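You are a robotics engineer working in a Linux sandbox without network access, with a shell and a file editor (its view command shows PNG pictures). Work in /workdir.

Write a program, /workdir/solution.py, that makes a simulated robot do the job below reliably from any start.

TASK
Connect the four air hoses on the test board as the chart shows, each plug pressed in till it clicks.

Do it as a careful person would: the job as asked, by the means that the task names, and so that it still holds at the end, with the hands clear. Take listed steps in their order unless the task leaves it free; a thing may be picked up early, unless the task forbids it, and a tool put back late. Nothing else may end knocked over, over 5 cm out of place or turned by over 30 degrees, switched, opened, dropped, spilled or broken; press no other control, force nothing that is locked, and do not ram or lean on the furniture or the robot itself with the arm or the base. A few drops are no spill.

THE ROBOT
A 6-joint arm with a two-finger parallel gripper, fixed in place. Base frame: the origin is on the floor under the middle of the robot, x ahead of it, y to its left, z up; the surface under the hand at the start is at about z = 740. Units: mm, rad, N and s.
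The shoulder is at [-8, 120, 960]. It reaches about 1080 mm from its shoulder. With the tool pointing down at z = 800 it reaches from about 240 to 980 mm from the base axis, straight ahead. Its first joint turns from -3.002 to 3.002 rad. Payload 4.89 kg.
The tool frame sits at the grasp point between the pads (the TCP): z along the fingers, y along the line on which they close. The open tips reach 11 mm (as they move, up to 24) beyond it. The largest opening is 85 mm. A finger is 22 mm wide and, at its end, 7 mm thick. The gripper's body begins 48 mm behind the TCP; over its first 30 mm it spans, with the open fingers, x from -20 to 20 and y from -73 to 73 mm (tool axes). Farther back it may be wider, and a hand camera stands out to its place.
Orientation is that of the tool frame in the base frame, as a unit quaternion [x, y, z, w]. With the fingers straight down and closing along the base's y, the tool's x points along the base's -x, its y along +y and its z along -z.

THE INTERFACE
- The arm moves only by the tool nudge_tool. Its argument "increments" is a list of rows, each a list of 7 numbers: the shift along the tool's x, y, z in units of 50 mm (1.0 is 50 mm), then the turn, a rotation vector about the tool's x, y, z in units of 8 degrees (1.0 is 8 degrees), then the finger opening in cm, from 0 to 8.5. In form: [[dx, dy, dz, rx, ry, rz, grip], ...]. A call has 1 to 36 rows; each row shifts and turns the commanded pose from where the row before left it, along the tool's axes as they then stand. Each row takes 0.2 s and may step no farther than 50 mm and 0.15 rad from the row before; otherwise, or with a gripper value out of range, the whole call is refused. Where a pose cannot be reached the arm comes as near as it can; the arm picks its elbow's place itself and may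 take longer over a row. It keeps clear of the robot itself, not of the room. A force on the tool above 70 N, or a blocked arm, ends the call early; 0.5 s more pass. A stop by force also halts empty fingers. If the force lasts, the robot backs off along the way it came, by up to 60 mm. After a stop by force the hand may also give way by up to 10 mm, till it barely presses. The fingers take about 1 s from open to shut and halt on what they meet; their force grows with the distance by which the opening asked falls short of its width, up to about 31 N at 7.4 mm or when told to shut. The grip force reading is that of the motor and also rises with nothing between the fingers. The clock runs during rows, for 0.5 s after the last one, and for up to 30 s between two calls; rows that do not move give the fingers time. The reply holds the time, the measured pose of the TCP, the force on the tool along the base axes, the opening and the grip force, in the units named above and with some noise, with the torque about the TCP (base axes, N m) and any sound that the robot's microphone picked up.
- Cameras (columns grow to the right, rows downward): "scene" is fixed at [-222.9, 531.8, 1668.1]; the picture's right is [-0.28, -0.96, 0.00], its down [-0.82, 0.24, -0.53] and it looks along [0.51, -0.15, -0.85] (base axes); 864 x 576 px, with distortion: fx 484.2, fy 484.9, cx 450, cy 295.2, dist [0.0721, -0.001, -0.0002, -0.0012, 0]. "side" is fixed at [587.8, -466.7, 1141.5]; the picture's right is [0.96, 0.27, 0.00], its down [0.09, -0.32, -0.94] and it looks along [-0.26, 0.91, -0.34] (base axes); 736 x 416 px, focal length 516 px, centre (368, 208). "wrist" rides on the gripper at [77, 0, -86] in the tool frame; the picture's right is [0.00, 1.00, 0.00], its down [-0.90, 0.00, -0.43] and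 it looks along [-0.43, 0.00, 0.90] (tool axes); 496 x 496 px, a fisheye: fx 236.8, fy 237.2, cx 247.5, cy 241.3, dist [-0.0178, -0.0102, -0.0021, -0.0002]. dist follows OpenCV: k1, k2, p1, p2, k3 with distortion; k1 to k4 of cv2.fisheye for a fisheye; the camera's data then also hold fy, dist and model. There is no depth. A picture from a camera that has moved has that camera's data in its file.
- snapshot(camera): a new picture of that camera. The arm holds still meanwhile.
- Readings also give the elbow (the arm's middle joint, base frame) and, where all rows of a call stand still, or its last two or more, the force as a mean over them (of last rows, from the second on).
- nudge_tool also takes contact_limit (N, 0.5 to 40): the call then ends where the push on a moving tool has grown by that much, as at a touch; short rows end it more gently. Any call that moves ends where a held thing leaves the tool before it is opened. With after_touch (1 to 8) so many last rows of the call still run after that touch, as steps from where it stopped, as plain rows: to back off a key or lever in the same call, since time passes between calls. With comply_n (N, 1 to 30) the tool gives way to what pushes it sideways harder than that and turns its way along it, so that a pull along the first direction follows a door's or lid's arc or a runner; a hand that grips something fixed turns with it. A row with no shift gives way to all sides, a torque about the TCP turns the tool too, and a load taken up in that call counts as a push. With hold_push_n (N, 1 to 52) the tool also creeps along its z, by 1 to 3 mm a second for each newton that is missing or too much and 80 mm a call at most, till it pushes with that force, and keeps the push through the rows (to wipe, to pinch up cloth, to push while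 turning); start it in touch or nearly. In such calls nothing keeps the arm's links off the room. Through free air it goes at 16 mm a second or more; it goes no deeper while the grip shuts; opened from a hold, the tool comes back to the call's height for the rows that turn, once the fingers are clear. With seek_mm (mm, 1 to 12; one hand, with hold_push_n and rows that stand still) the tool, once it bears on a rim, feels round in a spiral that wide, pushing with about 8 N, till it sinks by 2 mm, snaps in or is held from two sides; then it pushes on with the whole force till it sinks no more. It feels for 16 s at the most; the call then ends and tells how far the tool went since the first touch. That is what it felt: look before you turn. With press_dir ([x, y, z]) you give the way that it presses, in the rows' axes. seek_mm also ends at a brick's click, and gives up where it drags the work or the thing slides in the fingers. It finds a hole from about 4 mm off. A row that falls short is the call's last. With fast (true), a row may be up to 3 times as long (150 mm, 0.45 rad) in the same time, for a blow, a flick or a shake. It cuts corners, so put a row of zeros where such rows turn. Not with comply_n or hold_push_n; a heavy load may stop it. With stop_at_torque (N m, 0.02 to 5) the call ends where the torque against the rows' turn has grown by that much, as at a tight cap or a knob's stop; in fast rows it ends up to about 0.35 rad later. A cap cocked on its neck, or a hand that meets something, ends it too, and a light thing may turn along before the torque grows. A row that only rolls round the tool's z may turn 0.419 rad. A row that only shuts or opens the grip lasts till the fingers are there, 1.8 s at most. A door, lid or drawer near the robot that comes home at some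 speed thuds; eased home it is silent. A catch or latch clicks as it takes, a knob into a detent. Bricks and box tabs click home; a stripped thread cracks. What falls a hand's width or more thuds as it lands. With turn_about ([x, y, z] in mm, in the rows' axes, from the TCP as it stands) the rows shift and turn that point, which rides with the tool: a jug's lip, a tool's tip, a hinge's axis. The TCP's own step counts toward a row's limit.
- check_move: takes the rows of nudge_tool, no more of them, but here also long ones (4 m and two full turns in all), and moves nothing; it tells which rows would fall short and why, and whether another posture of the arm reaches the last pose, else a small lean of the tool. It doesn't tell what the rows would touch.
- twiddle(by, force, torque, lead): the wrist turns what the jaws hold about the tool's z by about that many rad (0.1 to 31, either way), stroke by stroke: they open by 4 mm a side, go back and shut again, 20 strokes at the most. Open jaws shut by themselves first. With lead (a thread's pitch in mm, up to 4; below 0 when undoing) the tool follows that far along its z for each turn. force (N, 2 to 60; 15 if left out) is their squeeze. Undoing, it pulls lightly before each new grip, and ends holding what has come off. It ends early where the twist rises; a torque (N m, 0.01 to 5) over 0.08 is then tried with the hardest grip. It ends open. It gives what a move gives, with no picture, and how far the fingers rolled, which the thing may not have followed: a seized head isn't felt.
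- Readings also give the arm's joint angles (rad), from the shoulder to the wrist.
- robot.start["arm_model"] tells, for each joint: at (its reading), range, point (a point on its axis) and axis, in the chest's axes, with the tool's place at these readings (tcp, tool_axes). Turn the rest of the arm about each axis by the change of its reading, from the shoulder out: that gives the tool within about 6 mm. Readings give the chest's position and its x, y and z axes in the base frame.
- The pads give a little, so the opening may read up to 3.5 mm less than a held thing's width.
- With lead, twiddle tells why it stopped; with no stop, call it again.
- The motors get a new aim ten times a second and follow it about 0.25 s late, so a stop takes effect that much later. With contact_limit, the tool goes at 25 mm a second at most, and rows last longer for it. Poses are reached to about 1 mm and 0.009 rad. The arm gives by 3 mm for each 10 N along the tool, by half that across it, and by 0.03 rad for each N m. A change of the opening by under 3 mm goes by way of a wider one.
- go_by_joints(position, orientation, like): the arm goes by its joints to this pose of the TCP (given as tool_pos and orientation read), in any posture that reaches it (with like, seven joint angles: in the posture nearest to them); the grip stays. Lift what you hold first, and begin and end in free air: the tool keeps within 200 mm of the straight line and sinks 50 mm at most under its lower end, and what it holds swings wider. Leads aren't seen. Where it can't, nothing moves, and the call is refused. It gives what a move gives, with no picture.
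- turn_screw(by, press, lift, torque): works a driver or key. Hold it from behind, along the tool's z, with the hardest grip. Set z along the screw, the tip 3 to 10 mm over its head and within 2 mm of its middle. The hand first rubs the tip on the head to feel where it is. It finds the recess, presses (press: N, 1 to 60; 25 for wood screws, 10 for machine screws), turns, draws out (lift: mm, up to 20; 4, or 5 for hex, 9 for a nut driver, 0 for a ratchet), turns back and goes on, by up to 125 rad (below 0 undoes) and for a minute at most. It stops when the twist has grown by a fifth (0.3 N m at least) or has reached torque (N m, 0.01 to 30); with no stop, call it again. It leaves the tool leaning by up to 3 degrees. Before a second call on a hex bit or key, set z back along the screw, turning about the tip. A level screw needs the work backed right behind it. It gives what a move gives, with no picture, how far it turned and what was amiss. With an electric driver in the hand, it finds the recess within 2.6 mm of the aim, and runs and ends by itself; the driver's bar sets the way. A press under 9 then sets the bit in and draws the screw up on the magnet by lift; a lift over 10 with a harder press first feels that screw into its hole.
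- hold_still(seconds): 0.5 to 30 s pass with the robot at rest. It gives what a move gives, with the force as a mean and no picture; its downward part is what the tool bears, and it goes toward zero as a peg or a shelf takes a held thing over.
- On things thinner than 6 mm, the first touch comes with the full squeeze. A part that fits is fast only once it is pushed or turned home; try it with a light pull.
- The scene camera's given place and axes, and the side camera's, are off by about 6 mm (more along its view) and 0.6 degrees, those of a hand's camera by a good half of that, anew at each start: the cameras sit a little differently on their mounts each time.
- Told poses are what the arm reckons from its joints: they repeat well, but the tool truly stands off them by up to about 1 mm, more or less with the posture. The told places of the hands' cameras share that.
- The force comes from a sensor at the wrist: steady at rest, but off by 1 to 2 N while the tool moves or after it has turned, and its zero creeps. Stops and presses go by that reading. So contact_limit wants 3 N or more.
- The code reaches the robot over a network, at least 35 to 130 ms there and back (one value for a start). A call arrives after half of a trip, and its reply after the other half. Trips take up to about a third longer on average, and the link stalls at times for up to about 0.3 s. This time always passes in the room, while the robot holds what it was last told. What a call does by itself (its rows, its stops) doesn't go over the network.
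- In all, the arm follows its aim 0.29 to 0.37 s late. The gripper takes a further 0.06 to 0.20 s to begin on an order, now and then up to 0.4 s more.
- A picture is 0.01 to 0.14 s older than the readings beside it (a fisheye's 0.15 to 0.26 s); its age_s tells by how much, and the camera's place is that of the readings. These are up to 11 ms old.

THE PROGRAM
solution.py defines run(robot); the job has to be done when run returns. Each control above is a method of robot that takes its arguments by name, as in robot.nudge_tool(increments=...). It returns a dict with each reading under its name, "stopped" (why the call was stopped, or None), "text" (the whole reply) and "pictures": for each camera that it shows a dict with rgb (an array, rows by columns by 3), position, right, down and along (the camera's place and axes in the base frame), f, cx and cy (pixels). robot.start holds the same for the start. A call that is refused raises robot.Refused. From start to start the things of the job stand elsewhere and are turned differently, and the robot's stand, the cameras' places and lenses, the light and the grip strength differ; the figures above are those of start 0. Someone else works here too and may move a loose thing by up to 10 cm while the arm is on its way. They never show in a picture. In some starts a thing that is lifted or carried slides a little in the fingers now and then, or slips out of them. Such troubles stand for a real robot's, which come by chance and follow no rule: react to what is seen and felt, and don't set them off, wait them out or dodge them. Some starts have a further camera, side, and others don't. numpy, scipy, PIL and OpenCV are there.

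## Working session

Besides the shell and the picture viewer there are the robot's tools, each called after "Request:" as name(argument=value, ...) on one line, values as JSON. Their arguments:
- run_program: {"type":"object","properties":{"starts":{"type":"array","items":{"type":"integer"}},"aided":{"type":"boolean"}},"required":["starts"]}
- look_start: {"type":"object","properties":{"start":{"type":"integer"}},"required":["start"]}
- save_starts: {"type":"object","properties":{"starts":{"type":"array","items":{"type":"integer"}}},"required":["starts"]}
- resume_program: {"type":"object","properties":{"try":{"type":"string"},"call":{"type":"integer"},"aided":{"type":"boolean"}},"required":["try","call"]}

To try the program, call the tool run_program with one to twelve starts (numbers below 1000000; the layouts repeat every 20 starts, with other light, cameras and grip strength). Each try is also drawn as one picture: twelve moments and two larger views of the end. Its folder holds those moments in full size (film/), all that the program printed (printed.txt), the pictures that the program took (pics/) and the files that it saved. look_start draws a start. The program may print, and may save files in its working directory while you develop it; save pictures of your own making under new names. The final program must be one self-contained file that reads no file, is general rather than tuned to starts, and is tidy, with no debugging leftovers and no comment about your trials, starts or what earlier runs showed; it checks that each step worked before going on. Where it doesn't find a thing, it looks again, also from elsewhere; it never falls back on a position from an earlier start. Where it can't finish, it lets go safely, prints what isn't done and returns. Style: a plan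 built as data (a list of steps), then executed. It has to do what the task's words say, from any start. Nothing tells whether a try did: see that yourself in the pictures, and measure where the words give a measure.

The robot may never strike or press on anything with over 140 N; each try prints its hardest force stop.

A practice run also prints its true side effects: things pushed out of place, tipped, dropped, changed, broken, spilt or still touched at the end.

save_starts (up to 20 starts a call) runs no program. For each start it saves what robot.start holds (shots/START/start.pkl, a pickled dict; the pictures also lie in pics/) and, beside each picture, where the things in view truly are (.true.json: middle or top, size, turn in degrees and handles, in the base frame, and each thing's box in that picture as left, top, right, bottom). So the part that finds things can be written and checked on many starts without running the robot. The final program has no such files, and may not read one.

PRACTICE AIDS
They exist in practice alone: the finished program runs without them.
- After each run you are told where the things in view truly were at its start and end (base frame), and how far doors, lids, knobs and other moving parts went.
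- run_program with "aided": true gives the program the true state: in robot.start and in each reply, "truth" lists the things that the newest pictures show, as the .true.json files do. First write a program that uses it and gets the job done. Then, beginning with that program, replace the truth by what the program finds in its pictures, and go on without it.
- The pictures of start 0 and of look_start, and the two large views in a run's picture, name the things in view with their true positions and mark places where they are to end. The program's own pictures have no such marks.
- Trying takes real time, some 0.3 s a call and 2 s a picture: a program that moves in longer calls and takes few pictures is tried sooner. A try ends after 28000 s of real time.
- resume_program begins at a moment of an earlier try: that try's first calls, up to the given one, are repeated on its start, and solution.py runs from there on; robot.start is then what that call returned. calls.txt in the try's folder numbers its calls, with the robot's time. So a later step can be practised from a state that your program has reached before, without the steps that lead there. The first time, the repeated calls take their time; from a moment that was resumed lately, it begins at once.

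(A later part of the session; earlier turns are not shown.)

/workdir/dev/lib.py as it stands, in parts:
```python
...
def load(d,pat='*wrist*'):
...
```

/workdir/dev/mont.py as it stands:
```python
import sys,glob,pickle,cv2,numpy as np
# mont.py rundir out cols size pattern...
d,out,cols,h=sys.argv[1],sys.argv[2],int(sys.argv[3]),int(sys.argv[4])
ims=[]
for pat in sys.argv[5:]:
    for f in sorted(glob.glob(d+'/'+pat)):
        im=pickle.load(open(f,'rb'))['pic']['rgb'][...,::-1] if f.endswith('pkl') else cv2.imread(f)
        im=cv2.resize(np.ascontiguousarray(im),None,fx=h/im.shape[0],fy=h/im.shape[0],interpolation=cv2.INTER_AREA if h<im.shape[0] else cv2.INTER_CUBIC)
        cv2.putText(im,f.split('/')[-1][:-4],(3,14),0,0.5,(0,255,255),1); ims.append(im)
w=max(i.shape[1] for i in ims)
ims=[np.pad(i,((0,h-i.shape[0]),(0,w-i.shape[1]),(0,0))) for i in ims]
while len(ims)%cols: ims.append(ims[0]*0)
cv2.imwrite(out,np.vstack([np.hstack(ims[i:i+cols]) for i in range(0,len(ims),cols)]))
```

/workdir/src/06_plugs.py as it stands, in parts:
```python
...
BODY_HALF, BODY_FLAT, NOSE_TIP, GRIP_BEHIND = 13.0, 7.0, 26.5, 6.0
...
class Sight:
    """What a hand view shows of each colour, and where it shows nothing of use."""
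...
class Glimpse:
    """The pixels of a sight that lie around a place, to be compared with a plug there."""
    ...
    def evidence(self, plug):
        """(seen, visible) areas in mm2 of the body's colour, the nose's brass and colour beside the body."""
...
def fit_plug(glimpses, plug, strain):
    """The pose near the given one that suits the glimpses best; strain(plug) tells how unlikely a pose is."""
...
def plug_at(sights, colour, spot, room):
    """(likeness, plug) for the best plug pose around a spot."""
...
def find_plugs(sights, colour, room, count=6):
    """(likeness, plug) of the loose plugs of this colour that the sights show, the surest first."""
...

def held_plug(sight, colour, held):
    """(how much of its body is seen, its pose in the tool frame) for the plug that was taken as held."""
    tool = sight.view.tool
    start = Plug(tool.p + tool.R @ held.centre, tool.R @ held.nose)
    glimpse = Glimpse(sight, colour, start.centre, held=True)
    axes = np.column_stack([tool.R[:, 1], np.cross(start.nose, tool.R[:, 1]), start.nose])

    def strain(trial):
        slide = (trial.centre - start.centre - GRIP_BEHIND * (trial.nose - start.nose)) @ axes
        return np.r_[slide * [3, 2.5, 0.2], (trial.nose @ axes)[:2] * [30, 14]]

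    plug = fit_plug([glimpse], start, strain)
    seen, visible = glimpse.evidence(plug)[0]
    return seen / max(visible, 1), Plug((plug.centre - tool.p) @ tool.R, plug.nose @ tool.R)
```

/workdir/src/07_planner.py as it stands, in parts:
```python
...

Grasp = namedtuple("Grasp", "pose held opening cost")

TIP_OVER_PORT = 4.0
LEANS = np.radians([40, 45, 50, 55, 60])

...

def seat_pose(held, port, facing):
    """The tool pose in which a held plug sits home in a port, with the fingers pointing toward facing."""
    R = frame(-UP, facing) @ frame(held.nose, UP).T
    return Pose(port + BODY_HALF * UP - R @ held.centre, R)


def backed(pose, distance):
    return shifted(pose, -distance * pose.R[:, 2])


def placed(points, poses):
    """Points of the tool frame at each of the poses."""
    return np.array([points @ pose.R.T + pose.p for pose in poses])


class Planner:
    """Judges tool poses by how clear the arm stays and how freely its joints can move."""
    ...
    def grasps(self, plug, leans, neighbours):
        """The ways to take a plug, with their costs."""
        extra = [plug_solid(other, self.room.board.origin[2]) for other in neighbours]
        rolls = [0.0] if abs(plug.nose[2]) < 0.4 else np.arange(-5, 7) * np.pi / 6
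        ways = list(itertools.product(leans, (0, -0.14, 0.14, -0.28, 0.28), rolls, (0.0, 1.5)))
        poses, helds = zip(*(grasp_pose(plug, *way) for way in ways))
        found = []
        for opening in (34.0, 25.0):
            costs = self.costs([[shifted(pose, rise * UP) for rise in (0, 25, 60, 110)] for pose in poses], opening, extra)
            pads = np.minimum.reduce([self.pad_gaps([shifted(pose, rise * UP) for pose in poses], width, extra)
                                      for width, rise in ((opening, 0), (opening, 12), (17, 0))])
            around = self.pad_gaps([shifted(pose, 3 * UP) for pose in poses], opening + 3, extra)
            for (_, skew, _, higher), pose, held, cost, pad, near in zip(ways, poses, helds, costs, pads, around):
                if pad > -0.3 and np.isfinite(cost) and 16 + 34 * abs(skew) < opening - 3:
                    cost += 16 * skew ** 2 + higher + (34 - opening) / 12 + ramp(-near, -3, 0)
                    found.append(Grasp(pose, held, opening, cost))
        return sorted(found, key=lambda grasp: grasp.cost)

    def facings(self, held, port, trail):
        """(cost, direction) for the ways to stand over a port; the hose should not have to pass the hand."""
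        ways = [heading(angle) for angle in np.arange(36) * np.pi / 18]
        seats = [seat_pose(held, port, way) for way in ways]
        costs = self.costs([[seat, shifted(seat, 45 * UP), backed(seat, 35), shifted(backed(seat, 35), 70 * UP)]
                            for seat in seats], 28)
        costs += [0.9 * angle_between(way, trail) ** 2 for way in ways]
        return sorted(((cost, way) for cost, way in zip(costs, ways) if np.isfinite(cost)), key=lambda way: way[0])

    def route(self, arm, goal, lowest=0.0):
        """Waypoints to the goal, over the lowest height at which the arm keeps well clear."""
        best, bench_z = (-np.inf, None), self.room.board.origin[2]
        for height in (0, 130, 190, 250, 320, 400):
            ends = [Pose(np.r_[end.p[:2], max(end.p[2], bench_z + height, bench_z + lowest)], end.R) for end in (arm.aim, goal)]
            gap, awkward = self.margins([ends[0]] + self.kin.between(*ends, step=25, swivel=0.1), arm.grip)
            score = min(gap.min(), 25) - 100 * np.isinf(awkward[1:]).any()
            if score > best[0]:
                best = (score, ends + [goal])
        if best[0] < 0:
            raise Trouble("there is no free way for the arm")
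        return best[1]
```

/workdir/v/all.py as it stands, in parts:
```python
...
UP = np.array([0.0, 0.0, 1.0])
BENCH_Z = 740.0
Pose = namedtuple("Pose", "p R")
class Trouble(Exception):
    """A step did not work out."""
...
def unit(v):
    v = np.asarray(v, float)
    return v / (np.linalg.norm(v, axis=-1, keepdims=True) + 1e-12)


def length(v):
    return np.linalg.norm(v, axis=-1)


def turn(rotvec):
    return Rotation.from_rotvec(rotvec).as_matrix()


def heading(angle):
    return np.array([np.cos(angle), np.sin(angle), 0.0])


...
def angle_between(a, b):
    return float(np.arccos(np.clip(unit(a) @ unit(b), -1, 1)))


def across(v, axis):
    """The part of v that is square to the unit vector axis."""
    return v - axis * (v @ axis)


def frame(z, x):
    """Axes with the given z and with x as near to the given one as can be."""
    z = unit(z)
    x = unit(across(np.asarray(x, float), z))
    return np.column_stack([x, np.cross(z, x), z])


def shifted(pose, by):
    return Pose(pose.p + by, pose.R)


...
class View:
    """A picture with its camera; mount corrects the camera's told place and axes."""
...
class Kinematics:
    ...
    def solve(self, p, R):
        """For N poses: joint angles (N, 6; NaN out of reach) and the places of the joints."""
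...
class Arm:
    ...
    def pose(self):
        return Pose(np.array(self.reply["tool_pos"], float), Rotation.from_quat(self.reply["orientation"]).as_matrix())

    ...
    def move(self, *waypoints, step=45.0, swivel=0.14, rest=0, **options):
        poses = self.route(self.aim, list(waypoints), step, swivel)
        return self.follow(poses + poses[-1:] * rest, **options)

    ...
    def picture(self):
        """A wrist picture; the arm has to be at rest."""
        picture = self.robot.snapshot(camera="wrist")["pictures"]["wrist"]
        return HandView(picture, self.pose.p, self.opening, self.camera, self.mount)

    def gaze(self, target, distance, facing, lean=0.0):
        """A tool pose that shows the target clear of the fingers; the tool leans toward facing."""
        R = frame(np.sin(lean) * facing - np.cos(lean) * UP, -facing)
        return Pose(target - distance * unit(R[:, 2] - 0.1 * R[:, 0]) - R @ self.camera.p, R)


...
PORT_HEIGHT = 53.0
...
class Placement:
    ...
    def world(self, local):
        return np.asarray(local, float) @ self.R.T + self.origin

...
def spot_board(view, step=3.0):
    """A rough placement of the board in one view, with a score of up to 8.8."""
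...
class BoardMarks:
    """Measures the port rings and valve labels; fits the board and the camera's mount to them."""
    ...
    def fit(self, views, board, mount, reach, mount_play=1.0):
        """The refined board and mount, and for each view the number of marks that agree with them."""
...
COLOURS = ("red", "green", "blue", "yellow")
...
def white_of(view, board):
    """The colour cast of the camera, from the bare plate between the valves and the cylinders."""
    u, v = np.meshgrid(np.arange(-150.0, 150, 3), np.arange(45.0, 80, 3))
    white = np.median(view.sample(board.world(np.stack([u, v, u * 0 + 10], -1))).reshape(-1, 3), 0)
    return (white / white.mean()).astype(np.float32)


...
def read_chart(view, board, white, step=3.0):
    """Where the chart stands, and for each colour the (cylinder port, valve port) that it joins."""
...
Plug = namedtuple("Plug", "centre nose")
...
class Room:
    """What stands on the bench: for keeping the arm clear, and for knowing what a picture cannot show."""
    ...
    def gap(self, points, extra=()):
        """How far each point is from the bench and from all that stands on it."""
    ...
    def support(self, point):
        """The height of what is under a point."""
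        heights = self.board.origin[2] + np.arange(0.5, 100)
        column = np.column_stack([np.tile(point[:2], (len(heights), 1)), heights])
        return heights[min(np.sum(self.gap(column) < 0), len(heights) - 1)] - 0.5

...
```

```bash
cd /workdir && cat runs/009_start0/printed.txt | cut -c1-260 | grep -v "^\(tool_pos\|orient\|contact\|mean\|wrist\|opening:\|gripper\|joint\|elbow\)" | head -90; python3 dev/mont.py runs/009_start0 v/m.png 3 496 's*wrist_over*.pkl'; ls runs/009_start0 | tr '\n' ' '
```

```text
[12, 9, 10, 11, 4, 11, 9, 8] [325.  353.7 739.6  -0.8] robot [  63.  -437.5  220.3]
red [array([-384.5,  -76.4,    6.9]), array([-436.8, -105.7,    6.6])]
green [array([ 244.8, -105.7,    6.3]), array([ 304.8, -105.4,    6.4])]
blue [array([392.7,  12.7,   7. ]), array([332.9,  17.4,   6.7])]
yellow [array([-256.4,  -98.4,    6.4]), array([-314.6, -113. ,    6.6])]
== green CLAMP OPEN t 30.6
  found [(array([ 304.7, -105.4,    9.6]), -89), (array([ 245. , -105.7,    7.8]), -90)] [([245.0, -108.0, 7.0], 0.0, 90), ([305.0, -108.0, 7.0], 0.0, 90)]
  near 1.0 [ 244.6 -105.7    7.7] pitch 0.6
  cost 0.0 0.0 lean 50 skew 0 open 34.0 h -45
  at True [-0.4 -0.2  0. ]
  opening 16.0
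  hover [-0.   0.2 18.9] 15.6 [([75.0, 143.0, 83.0], -123.0, 2), ([262.0, -40.0, 7.0], 28.0, 90)] (75, 142)
  in True [ 0.1 -0.4  7.5] [-1.   2.2  7.8]
   [41] t=83.4 nudge_tool  snap [478.8, 418.7, 819.7] [-0.7, -4.6, 26.8]
  push [ 0.3 -0.1 -2.4] [-2.2 -0.1 29.8]   snap
  pull [ 0.1 -0.8 -1.2] [ 1.8  4.  -6.3]
== green D t 89.9
  found [(array([260.5, -36.6,   5. ]), -61)] [([75.0, 142.0, 63.0], -120.0, 0), ([262.0, -40.0, 7.0], 28.0, 90)]
  near 1.0 [260.6 -37.6   7.7] pitch 0.2
  cost 0.3 0.0 lean 50 skew 0 open 34.0 h 145
  at True [-0.   0.7  0.3]
  opening 16.0
  hover [-0.  -0.3 19.1] 16.0 [([75.0, 142.0, 63.0], -120.0, 0), ([90.0, 0.0, 81.0], 115.0, 1)] (90, 0)
   [68] t=136.3 nudge_tool stopped in row 2: the force on the tool changed by as much as was aske None [392.1, 273.0, 828.7] [-1.0, 0.7, 1.2]
  in False [0.4 0.6 6.6] [-2.4  1.4 -3.8]
   [69] t=138.2 nudge_tool stopped in row 1: the force on the tool changed by as much as was aske snap [392.2, 272.6, 817.5] [-0.6, -0.8, 1.1]
  push [ 0.5  0.2 -4.6] [-2.  -0.1 -3.9]   snap
  pull [0.2 0.9 1.5] [ -1.2  -0.5 -12.7]
== yellow PUSH OUT t 149.8
  found [(array([-314.2, -113. ,   13.3]), -76), (array([-257. ,  -99.2,   13.1]), -76)] [([-313.0, -115.0, 7.0], 14.0, 90), ([-255.0, -101.0, 7.0], 14.0, 90)]
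  near 1.0 [-256.2  -98.2    7.5] pitch 0.3
  cost 0.1 0.0 lean 50 skew 0 open 34.0 h -125
  at True [-0.  -0.2  0.3]
  opening 16.0
  hover [-0.1  0.2 18.7] 16.0 [([-310.0, -95.0, 7.0], -15.0, 90), ([-170.0, 143.0, 81.0], 144.0, 1)] (-170, 142)
  in True [-0.3  0.2  6.6] [-3.9  1.1 -3.6]
   [99] t=196.2 nudge_tool  snap [323.4, 577.4, 818.8] [-1.9, -2.5, 23.2]
  push [ 0.4 -0.  -3.3] [-3.  -2.5 16.8]   snap
  pull [-0.2 -0.1  0.2] [ -0.4   0.2 -16.6]
== yellow B t 202.3
  found [(array([-308.7,  -93.3,   14.3]), -106)] [([-310.0, -95.0, 7.0], -15.0, 90), ([-170.0, 142.0, 66.0], 143.0, 1)]
  near 1.0 [-309.   -92.4    7.4] pitch 0.2
  cost 1.0 0.0 lean 50 skew 0 open 34.0 h 165
  at True [0.3 0.1 0.5]
  opening 16.0
  hover [-0.2 -0.  19. ] 16.0 [([-29.0, -1.0, 82.0], 10.0, 3), ([-170.0, 142.0, 66.0], 143.0, 1)] (-30, 0)
   [128] t=251.9 nudge_tool stopped in row 2: the force on the tool changed by as much as was aske None [312.3, 359.7, 834.1] [-0.1, 0.4, -0.8]
  in False [-0.5  0.3 12. ] [-0.7  2.  -8.9]
   [130] t=256.4 nudge_tool stopped in row 3: it sank and bears again, or is held from two sides;  snap [313.2, 359.4, 820.3] [-0.3, 1.5, -0.9]
  seek clock: 256.4
the tool went since the first [ 0.4 -0.  -1.8]
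  pull [0.1 0.4 0.1] [  0.7   1.6 -18.5]
== red CLAMP SHUT t 267.5
  found [(array([-436.4, -106.3,    9.2]), -61), (array([-384.3,  -77.3,    9. ]), -61)] [([-435.0, -108.0, 7.0], 29.0, 90), ([-383.0, -79.0, 7.0], 29.0, 90)]
  near 1.0 [-384.2  -76.7    7.5] pitch 0.2
  cost 0.0 0.0 lean 50 skew 0 open 34.0 h -35
  at True [-0.2 -0.3  0.1]
  opening 16.0
  hover [ 0.5 -0.1 18.7] 16.0 [([375.0, -30.0, 8.0], 47.0, 84), ([170.0, 142.0, 82.0], -122.0, 3)] (170, 142)
   [166] t=325.7 nudge_tool stopped in row 2: the force on the tool changed by as much as was aske None [543.0, 350.8, 829.9] [-0.3, -0.4, 0.2]
  in False [ 0.5 -0.6  7.8] [-1.9  3.4  4. ]
   [167] t=327.2 nudge_tool  snap [542.9, 351.6, 818.3] [-4.2, -3.7, 22.9]
  push [ 0.4  0.2 -3.8] [-5.8  0.1 26.7]   snap
  pull [ 0.6 -0.7 -0.2] [-1.1  4.1 -6.5]
== red C t 333.4
  found [(array([377.4, -21. ,   9.3]), -25)] [([380.0, -22.0, 8.0], 57.0, 85), ([171.0, 142.0, 66.0], -123.0, 1)]
  near 1.0 [377.8 -20.8   9. ] pitch -5.4
  cost 5.0 3.3 lean 60 skew 16 open 34.0 h 15
  at True [0.3 0.6 0.5]
  opening 16.3
  hover [-0.2 -0.  18.7] 16.3 [([31.0, 0.0, 79.0], -134.0, 2), ([170.0, 142.0, 66.0], -123.0, 1)] (30, 0)
   [198] t=386.1 nudge_tool stopped in row 2: the force on the tool changed by as much as was aske None [332.6, 341.2, 837.3] [0.5, -0.4, -0.2]
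  in False [-0.2  1.  14.4] [-1.6  2.   3.3]
   [200] t=390.1 nudge_tool stopped in row 3: it sank and bears again, or is held from two sides;  snap [331.7, 340.9, 823.7] [2.3, 0.0, -0.7]
  seek clock: 390.1
the tool went since the first [-1.1  0.7  0.8]
  pull [-0.8  0.5  1. ] [-1.1  2.7 -2.3]
== blue PUSH IN t 401.1
  found [(array([392.4,  13.7,  11. ]), -94), (array([333. ,  17.1,  10.3]), -95)] [([333.0, 15.0, 7.0], -5.0, 90), ([393.0, 10.0, 7.0], -4.0, 90)]
  near 1.0 [332.5  17.8   7.5] pitch 0.5
  cost 0.0 0.0 lean 50 skew 0 open 34.0 h -155
  at True [ 0.2 -0.1 -0.7]
  opening 16.0
  hover [-0.  -0.1 19. ] 16.0 [([-72.0, 143.0, 82.0], 118.0, 10), ([-267.0, 296.0, 7.0], 191.0, 90)] (-75, 142)
   [230] t=452.7 nudge_tool stopped in row 2: the force on the tool changed by as much as was aske None [389.3, 500.8, 834.7] [-0.2, -0.6, 0.6]
  in False [-0.  -0.2 12.6] [-0.6 -0.6 -7.3]
  seek clock: 470.2
the tool went since the firs [ 2.  -5.4 10.7]
   [233] t=471.6 nudge_tool stopped in row 1: the force on the tool changed by as much as was aske None [390.2, 495.5, 831.5] [0.8, -0.7, -0.3]
  push [ 0.9 -5.5  9.4] [ 0.4 -0.7 -8.2]    
cal.pkl calls.txt film film.png pics printed.txt s001_wrist_top.pkl s002_wrist_left.pkl s003_wrist_farleft.pkl s004_wrist_tilt.pkl s005_wrist_chart.pkl s006_wrist_tilt.pkl s007_wrist_right.pkl s008_wrist_farright.pkl s009_wrist_find.pkl s010_wrist_near.pkl s011_wrist_near.pkl s012_wrist_pre.pkl s013_wrist_shut.pkl s014_wrist_hover.pkl s015_scene_done.pkl s016_side_done.pkl s017_wrist_find.pkl s018_wrist_near.pkl s019_wrist_near.pkl s020_wrist_pre.pkl s021_wrist_shut.pkl s022_wrist_hover.pkl s023_scene_done.pkl s024_side_done.pkl s025_wrist_over.pkl s026_wrist_find.pkl s027_wrist_near.pkl s028_wrist_near.pkl s029_wrist_pre.pkl s030_wrist_shut.pkl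 s031_wrist_hover.pkl s032_scene_done.pkl s033_side_done.pkl s034_wrist_find.pkl s035_wrist_near.pkl s036_wrist_near.pkl s037_wrist_pre.pkl s038_wrist_shut.pkl s039_wrist_hover.pkl s040_wrist_rim.pkl s041_scene_done.pkl s042_side_done.pkl s043_wrist_over.pkl s044_wrist_find.pkl s045_wrist_near.pkl s046_wrist_near.pkl s047_wrist_pre.pkl s048_wrist_shut.pkl s049_scene_hang.pkl s050_scene_hang.pkl s051_wrist_hover.pkl s052_scene_done.pkl s053_side_done.pkl s054_wrist_find.pkl s055_wrist_near.pkl s056_wrist_near.pkl s057_wrist_pre.pkl s058_wrist_shut.pkl s059_wrist_hover.pkl s060_wrist_rim.pkl s061_scene_done.pkl s062_side_done.pkl s063_wrist_over.pkl s064_wrist_find.pkl s065_wrist_near.pkl s066_wrist_near.pkl s067_wrist_pre.pkl s068_wrist_shut.pkl s069_scene_hang.pkl s070_scene_hang.pkl s071_wrist_hover.pkl s072_wrist_rim.pkl s073_wrist_fail.pkl s074_scene_fail.pkl s075_side_fail.pkl solution.py 
```

View /workdir/v/m.png

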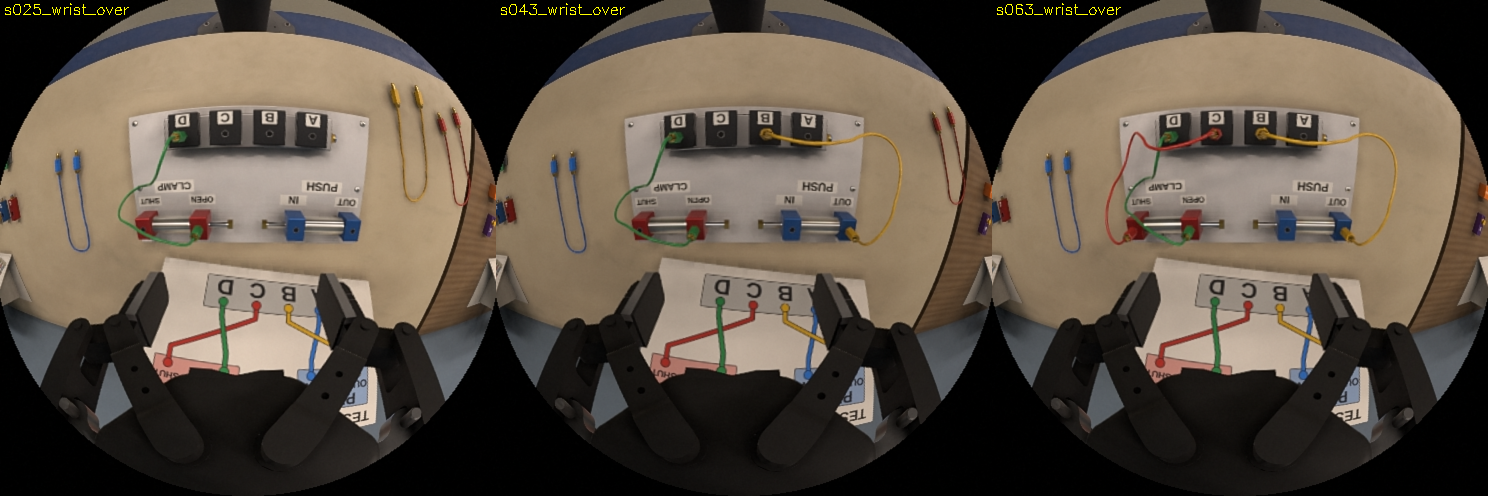

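```bash
cd /workdir && cat > dev/t1.py <<'EOF'
exec(open('dev/lib.py').read())
for i in range(20):
    st=pickle.load(open(f'shots/{i}/start.pkl','rb')); o=[]
    for n,p in st['pictures'].items():
        s,b=spot_board(View(p)); o.append('%s %.1f (%d,%d,%d)'%(n,s,b.values[0],b.values[1],np.degrees(b.values[3])))
    print(i,np.round(st['tool_pos']),' '.join(o))
EOF
time python3 dev/t1.py; cat dev/th.py; sed -n 1,12p runs/009_start0/calls.txt | cut -c1-200
```

```text
0 [ 480.  393. 1030.] scene 8.5 (314,347,-44) wrist 4.8 (320,347,-46) side 7.4 (320,356,-46)
1 [  65.  575. 1060.] scene 8.3 (314,284,-46) wrist 7.6 (320,281,-42) side 7.2 (326,290,-42)
2 [  79.  480. 1036.] scene 8.3 (398,350,-46) wrist 6.6 (392,347,-44) side 8.1 (392,350,-46)
3 [ 544.  293. 1104.] scene 6.2 (383,377,-50) wrist 7.4 (392,356,-46) side 7.3 (389,359,-44)
4 [ 548.  228. 1047.] scene 8.0 (359,470,-42) wrist 7.8 (362,452,-46) side 5.8 (314,458,-44)
5 [ 237.  451. 1094.] scene 8.4 (401,281,-46) wrist 8.2 (389,281,-44) side 6.7 (398,281,-40)
6 [ 541.  249. 1102.] scene 8.3 (491,350,-44) wrist 8.0 (461,350,-44) side 6.9 (461,344,-48)
7 [ 105.  579. 1072.] scene 7.6 (386,494,-42) wrist 8.0 (395,488,-44) side 7.4 (392,500,-46)
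8 [ 481.  -23. 1020.] scene 7.1 (479,359,-40) wrist 7.7 (467,347,-46) side 6.0 (467,341,-46)
9 [  21.  440. 1042.] scene 7.5 (332,422,-40) wrist 7.1 (320,422,-44) side 7.7 (323,422,-46)
10 [ 472.  295. 1032.] scene 8.2 (401,275,-42) wrist 6.8 (395,284,-44) side 8.2 (392,275,-46)
11 [ 537.   79. 1090.] scene 8.0 (503,401,-44) wrist 8.2 (503,380,-46) side 6.4 (497,383,-44)
12 [583. 197. 999.] scene 7.9 (404,341,-46) wrist 7.8 (401,359,-46) side 8.5 (398,350,-42)
13 [ 400.  444. 1032.] scene 8.6 (326,338,-44) wrist 6.1 (317,356,-44) side 7.9 (314,353,-46)
14 [ 547.  340. 1068.] scene 6.9 (359,317,-40) wrist 5.4 (356,311,-46) side 6.1 (353,275,-46)
15 [  73.  488. 1051.] scene 8.3 (356,386,-46) wrist 8.2 (353,383,-44) side 7.8 (371,383,-42)
16 [ 266.  371. 1016.] scene 6.3 (251,293,-46) wrist 8.1 (248,350,-44) side 7.7 (257,356,-42)
17 [ 278.  430. 1002.] scene 8.1 (425,383,-46) wrist 7.2 (428,383,-44) side 7.9 (410,386,-44)
18 [ 642.  -12. 1009.] scene 6.7 (392,368,-50) wrist 4.8 (845,803,48) side 7.5 (395,353,-44)
19 [ 237.  373. 1101.] scene 8.5 (449,440,-46) wrist 7.7 (422,386,-44) side 6.5 (428,389,-42)
exec(open('dev/lib.py').read())
ims=[]
for d in sys.argv[1:]:
    b,vs=load(d); white=white_of(vs[0],b); chart,ports=read_chart(vs[4],b,white); room=Room(b,chart,None)
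    for v in vs:
        if not any(k in v.name for k in ('hover','shut')): continue
        T=[t for t in v.x['truth'] if 'plug' in t['name'] and length(t['centre']-v.tool.p)<45]
        if not T: continue
        t=T[0]; c=t['name'].split()[0]
        a=np.arcsin(-v.tool.R[2,2]) if 'hover' in v.name else np.arccos(-v.tool.R[2,2])
        held=grasp_pose(Plug(np.zeros(3),np.array([1.,0,0])),a)[1]
        s=Sight(v,white,room); sc,p=held_plug(s,c,held); A=np.column_stack([held.nose,np.cross(held.nose,[0,1,0]),[0,1,0]])
        l=((t['centre']-v.tool.p-[0,0,.6])@v.tool.R-held.centre-3*held.nose)@A
        print(d[-7:],v.name[-18:-4].ljust(15),c[0],'%.2f'%sc,'est',((p.centre+3*p.nose-held.centre-3*held.nose)@A).round(1),'pitch %5.1f skew %5.1f'%tuple(np.degrees(p.nose@A)[1:]),'| true',l.round(1),t['tilt'],v.opening)
        if 'hover' in v.name: ims.append(crop(s,c,v.tool.p+v.tool.R@held.centre,Plug(v.tool.p+v.tool.R@p.centre,v.tool.R@p.nose),half=55,Z=3)[:,85:-85])
save('v/a.png',tile(ims,10))
1 3.7 s nudge_tool
2 5.7 s nudge_tool
3 7.2 s nudge_tool
4 7.3 s snapshot
5 11.1 s nudge_tool
6 11.2 s snapshot
7 14.4 s nudge_tool
8 14.6 s snapshot
9 17.3 s nudge_tool
10 17.4 s snapshot
11 19.9 s nudge_tool
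12 20.0 s snapshot
real	0m33.200s
user	0m51.640s
sys	0m8.085s
```

```bash
cd /workdir && python3 - <<'EOF'
import re
p='src/06_plugs.py'; s=open(p).read()
i=s.index('def held_plug')
s=s[:i]+'''def held_plug(sight, colour, held):
    """Corrects, in the tool frame, how far a held plug lies along and beside the fingers.

    The camera cannot tell how the plug has tipped between the pads; that is left as it was.
    """
    tool = sight.view.tool
    start = Plug(tool.p + tool.R @ held.centre, tool.R @ held.nose)
    axes = np.column_stack([tool.R[:, 1], np.cross(start.nose, tool.R[:, 1]), start.nose])

    def strain(trial):
        return np.r_[(trial.centre - start.centre) @ axes * [4, 40, 0.3], (trial.nose @ axes)[:2] * [60, 600]]

    plug = fit_plug([Glimpse(sight, colour, start.centre, held=True)], start, strain)
    return Plug((plug.centre - tool.p) @ tool.R, plug.nose @ tool.R)


def standing_out(sights, colour, port):
    """(how much of its body is seen, how far it stands above its seat) for a plug in a port."""
    seat = Plug(port + BODY_HALF * UP, -UP)
    glimpses = [Glimpse(sight, colour, seat.centre) for sight in sights]
    plug = fit_plug(glimpses, seat, lambda trial: np.r_[(trial.centre - seat.centre) * [2, 2, 0.2], 40 * trial.nose[:2]])
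    seen, visible = sum(glimpse.evidence(plug)[0] for glimpse in glimpses)
    return seen / max(visible, 30), plug.centre[2] - seat.centre[2]


'''
open(p,'w').write(s)

p='src/07_planner.py'; s=open(p).read()
old=s[s.index('def seat_pose'):s.index('def backed')]
s=s.replace(old,'''def holding(held, plug, toward):
    """The tool pose that brings a held plug into the given pose, the fingers pointing as near toward as can be."""
    R = frame(plug.nose, toward) @ frame(held.nose, UP).T
    return Pose(plug.centre - R @ held.centre, R)


def seat_pose(held, port, facing):
    """The tool pose in which a held plug sits home in a port."""
    return holding(held, Plug(port + BODY_HALF * UP, -UP), facing)


def tipped(held, tip_shift):
    """A held plug after it has tipped between the pads, so that its tip lies farther from the camera."""
    pivot = held.centre - GRIP_BEHIND * held.nose
    nose = turn([0, -tip_shift / (NOSE_TIP + GRIP_BEHIND), 0]) @ held.nose
    return Plug(pivot + GRIP_BEHIND * nose, nose)


''')
old=s[s.index('    def facings'):s.index('    def route')]
s=s.replace(old,'''    def twists(self, start, poses):
        """A cost for how far the wrist rolls, and so twists the hose, from the start to each pose."""
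        joints, _ = self.kin.solve(np.array([pose.p for pose in [start] + poses]),
                                   np.array([pose.R for pose in [start] + poses]))
        return 0.12 * np.nan_to_num(joints[1:, 5] - joints[0, 5]) ** 2

    def facings(self, grasp, port, trail):
        """(cost, direction) for the ways to stand over a port; the hose should trail away from the hand."""
        ways = [heading(angle) for angle in np.arange(36) * np.pi / 18]
        seats = [seat_pose(grasp.held, port, way) for way in ways]
        costs = self.costs([[seat, shifted(seat, 45 * UP), backed(seat, 35), shifted(backed(seat, 35), 70 * UP)]
                            for seat in seats], 28)
        costs += self.twists(grasp.pose, seats) + [0.7 * angle_between(way, trail) ** 2 for way in ways]
        return sorted(((cost, way) for cost, way in zip(costs, ways) if np.isfinite(cost)), key=lambda way: way[0])

    def deliveries(self, plug, neighbours, port, trail):
        """(cost, grasp, facing) for the ways to take a plug and to put it into a port, the best first."""
        grasps, found = self.grasps(plug, LEANS, neighbours), []
        for lean in LEANS:
            for grasp in [grasp for grasp in grasps if grasp.lean == lean][:2]:
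                found += [(grasp.cost + cost + 2 * abs(lean - BEST_LEAN), grasp, facing)
                          for cost, facing in self.facings(grasp, port, trail)[:3]]
        return sorted(found, key=lambda way: way[0])

''')
s=s.replace('Grasp = namedtuple("Grasp", "pose held opening cost")','Grasp = namedtuple("Grasp", "pose held lean opening cost")')
s=s.replace('LEANS = np.radians([40, 45, 50, 55, 60])','LEANS, BEST_LEAN = np.radians([40, 45, 50, 55, 60]), np.radians(50)\nANY_LEANS = np.radians([-30, -15, 0, 15, 30, 45, 60])')
s=s.replace('for (_, skew, _, higher), pose','for (lean, skew, _, higher), pose').replace('Grasp(pose, held, opening, cost)','Grasp(pose, held, lean, opening, cost)')
open(p,'w').write(s)
EOF
cat > src/08_eyes.py <<'EOF'
# ---------------------------------------------------------------- looking around

TRAVEL_HEIGHT = 210.0
SAFE_Z = BENCH_Z + 320

# What to look at on the board, from how far, turned from v by how much, and how far leaning.
BOARD_TOUR = [((-150, 40, 0), 330, 1.3, 0.0), ((-330, 20, 0), 330, 0.0, 0.0), ((-40, 70, 53), 230, -0.6, 0.5),
              ((0, 280, 130), 330, 0.0, 0.8), ((40, 70, 53), 230, 0.6, 0.5), ((150, 40, 0), 330, -1.3, 0.0),
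              ((330, 20, 0), 330, 0.0, 0.0)]
CHART_TOUR = [((0, 280, 130), 420, 0.0, 0.6), ((-80, 280, 130), 380, -0.3, 0.7), ((80, 280, 130), 380, 0.3, 0.7)]
SEARCH_PLACES = [(u, v, 0) for u in (-400, -210, 0, 210, 400) for v in (-50, 130)]


class Eyes:
    """Takes the wrist camera to where it can see, and keeps what it has learnt about the room."""

    def __init__(self, arm):
        self.arm = arm
        self.board = self.white = self.room = self.planner = self.overview = None
        self.views = []

    def tour_view(self, place, distance, yaw, lean):
        self.arm.move(self.arm.gaze(self.board.world(place), distance, turn(yaw * UP) @ self.board.v, lean), rest=2)
        self.arm.aim = self.arm.pose
        return self.arm.picture()

    def find_board(self):
        """Finds the board roughly, then measures it and the camera's mount from several sides."""
        arm = self.arm
        score, self.board = max((spot_board(View(picture)) for picture in arm.robot.start["pictures"].values()),
                                key=lambda found: found[0])
        arm.move(Pose(np.r_[arm.aim.p[:2], max(arm.aim.p[2], SAFE_Z)], arm.aim.R))
        for swing in (0.8, 0.0, 1.6, -0.8, None):
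            if score > 5.5:
                arm.move(shifted(arm.gaze(self.board.world([0, 40, PORT_HEIGHT]), 300, self.board.v), 80 * UP))
                self.views = [self.tour_view((0, 40, PORT_HEIGHT), 300, 0.0, 0.0)]
                score, self.board = spot_board(self.views[0])
                if score > 6.5 and self.measure_board():
                    return
            if swing is not None:
                arm.move(shifted(arm.aim, 60 * UP), arm.gaze(520 * heading(swing) + BENCH_Z * UP, 480, heading(swing)),
                         rest=2)
                score, self.board = spot_board(arm.picture())
        raise Trouble("the board is not to be seen")

    def measure_board(self):
        arm, marks = self.arm, BoardMarks()
        self.board, arm.mount, agreeing = marks.fit(self.views, self.board, np.zeros(6), 12)
        if agreeing[0] < 5:
            return False
        for stop in BOARD_TOUR:
            self.views.append(self.tour_view(*stop))
            self.board, arm.mount, _ = marks.fit(self.views, self.board, arm.mount, 7)
        self.board, arm.mount, agreeing = marks.fit(self.views, self.board, arm.mount, 2.5)
        self.white = white_of(self.views[0], self.board)
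        return sum(agreeing) >= 30

    def find_chart(self):
        """Reads the chart, from other places too if need be. Gives the two ports of each colour."""
        ahead = max(self.views, key=lambda view: view.R[:, 2] @ self.board.v)
        for view in itertools.chain([ahead], (self.tour_view(*stop) for stop in CHART_TOUR)):
            try:
                chart, ports = read_chart(view, self.board, self.white)
            except Trouble:
                continue
            self.room = Room(self.board, chart, self.arm.kin)
            self.planner = Planner(self.room, self.arm.kin)
            return ports
        raise Trouble("the chart cannot be read")

    def find_hoses(self):
        sights = [Sight(view, self.white, self.room) for view in self.views if view.tool.R[2, 2] < -0.95]
        for colour in COLOURS:
            self.room.loose[colour] = [plug for _, plug in find_plugs(sights, colour, self.room)[:2]]

    def sight(self):
        return Sight(self.arm.picture(), self.white, self.room)

    def look(self, target, distance, facing, lean=0.0):
        """A sight of the target, with the hand as nearly facing that way as the room allows."""
        arm = self.arm
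        ways = list(itertools.product((0, 0.35, -0.35, 0.7, -0.7, 1.1, -1.1, 1.6, -1.6, 2.2, -2.2), (1, 0.5), (0, 50, 110)))
        poses = [arm.gaze(target, distance + farther, turn(yaw * UP) @ facing, lean * share)
                 for yaw, share, farther in ways]
        eyes = placed(arm.camera.p, poses)
        lines = target + unit(eyes - target)[:, None] * np.arange(22, 160, 8)[:, None]
        costs = self.planner.costs([[pose] for pose in poses], 85) + 4 * (self.room.gap(lines).min(1) < 4)
        costs += [1.2 * abs(yaw) + 2 * (1 - share) + farther / 35 for yaw, share, farther in ways]
        if not np.isfinite(costs.min()):
            raise Trouble("the camera cannot get there")
        arm.grip = 85.0
        self.planner.go(arm, poses[costs.argmin()], TRAVEL_HEIGHT)
        return self.sight()

    def search(self, colour):
        """The loose plugs of a colour: looks where they were last, then all over the bench."""
        room = self.room
        last = np.mean([plug.centre for plug in room.loose[colour]] or [self.board.origin], 0)
        places = [last] + sorted(self.board.world(SEARCH_PLACES), key=lambda place: length(place - last))
        sights = []
        for place in places:
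            try:
                sights.append(self.look(np.r_[place[:2], self.board.origin[2]], 320, self.board.v))
            except Trouble:
                continue
            found = find_plugs(sights[-3:], colour, room)[:2 - list(room.seated.values()).count(colour)]
            if found:
                self.overview, room.loose[colour] = sights[-1], [plug for _, plug in found]
                return room.loose[colour]
        raise Trouble(f"no loose {colour} plug is to be seen")

    def examine(self, colour, plug):
        """The exact pose of a plug, from close by on both sides, and the other plugs that lie around it."""
        side = unit(np.cross(UP, plug.nose + 0.01))
        sights = [self.look(plug.centre, 190, facing, 0.6)
                  for facing in sorted((side, -side), key=lambda facing: -facing @ self.board.v)]
        score, plug = plug_at(sights, colour, plug.centre, self.room)
        if score < 0.3:
            raise Trouble(f"the {colour} plug is not where it seemed to be")
        rest_z = self.room.support(plug.centre) + BODY_FLAT
        if abs(plug.centre[2] - rest_z) < 1.5 and abs(plug.nose[2]) < 0.05:
            plug = Plug(np.r_[plug.centre[:2], rest_z], unit(across(plug.nose, UP)))
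        around = [other for tint in COLOURS for _, other in find_plugs(sights, tint, self.room, 3)]
        return plug, [other for other in around if 12 < length(other.centre - plug.centre) < 200]

    def confirm(self, colour, plug):
        """With the open hand right over a plug: checks that it still lies as it did."""
        glimpses, axes = [Glimpse(self.sight(), colour, plug.centre)], frame(plug.nose, UP + 0.01)
        now = fit_plug(glimpses, plug, lambda trial: np.r_[(trial.centre - plug.centre) @ axes * [5, 0.3, 0.3],
                                                           60 * (trial.nose @ axes[:, 0])])
        seen, visible = glimpses[0].evidence(now)[0]
        if seen < 0.4 * visible or length(now.centre - plug.centre) > 4 or angle_between(now.nose, plug.nose) > 0.2:
            raise Trouble(f"the {colour} plug has moved")

    def inspect(self, ports):
        """For each of these ports, how far its plug stands above the seat; infinite where there is none."""
        bare = Room(self.board, self.room.chart, self.arm.kin)
        views = [self.look(self.board.world([u, 70, PORT_HEIGHT]), 230, turn(yaw * UP) @ self.board.v, 0.75).view
                 for u, yaw in ((-120, -0.5), (-60, 0.5), (60, -0.5), (120, 0.5))]
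        sights, heights = [Sight(view, self.white, bare) for view in views], {}
        for port in ports:
            place = self.board.port(port)
            nearest = sorted(sights, key=lambda sight: length(sight.view.p - place))[:3]
            seen, height = standing_out(nearest, self.room.seated[port], place)
            heights[port] = height if seen > 0.5 else np.inf
        return heights


EOF
cat >> src/07_planner.py <<'EOF'
    def go(self, arm, goal, lowest, **pace):
        if not arm.move(*self.route(arm, goal, lowest), rest=2, **pace):
            raise Trouble("the hand was stopped on its way")
        arm.aim = arm.pose


EOF
tail -25 src/07_planner.py
```

```text
            for grasp in [grasp for grasp in grasps if grasp.lean == lean][:2]:
                found += [(grasp.cost + cost + 2 * abs(lean - BEST_LEAN), grasp, facing)
                          for cost, facing in self.facings(grasp, port, trail)[:3]]
        return sorted(found, key=lambda way: way[0])

    def route(self, arm, goal, lowest=0.0):
        """Waypoints to the goal, over the lowest height at which the arm keeps well clear."""
        best, bench_z = (-np.inf, None), self.room.board.origin[2]
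        for height in (0, 130, 190, 250, 320, 400):
            ends = [Pose(np.r_[end.p[:2], max(end.p[2], bench_z + height, bench_z + lowest)], end.R) for end in (arm.aim, goal)]
            gap, awkward = self.margins([ends[0]] + self.kin.between(*ends, step=25, swivel=0.1), arm.grip)
            score = min(gap.min(), 25) - 100 * np.isinf(awkward[1:]).any()
            if score > best[0]:
                best = (score, ends + [goal])
        if best[0] < 0:
            raise Trouble("there is no free way for the arm")
        return best[1]


    def go(self, arm, goal, lowest, **pace):
        if not arm.move(*self.route(arm, goal, lowest), rest=2, **pace):
            raise Trouble("the hand was stopped on its way")
        arm.aim = arm.pose
```

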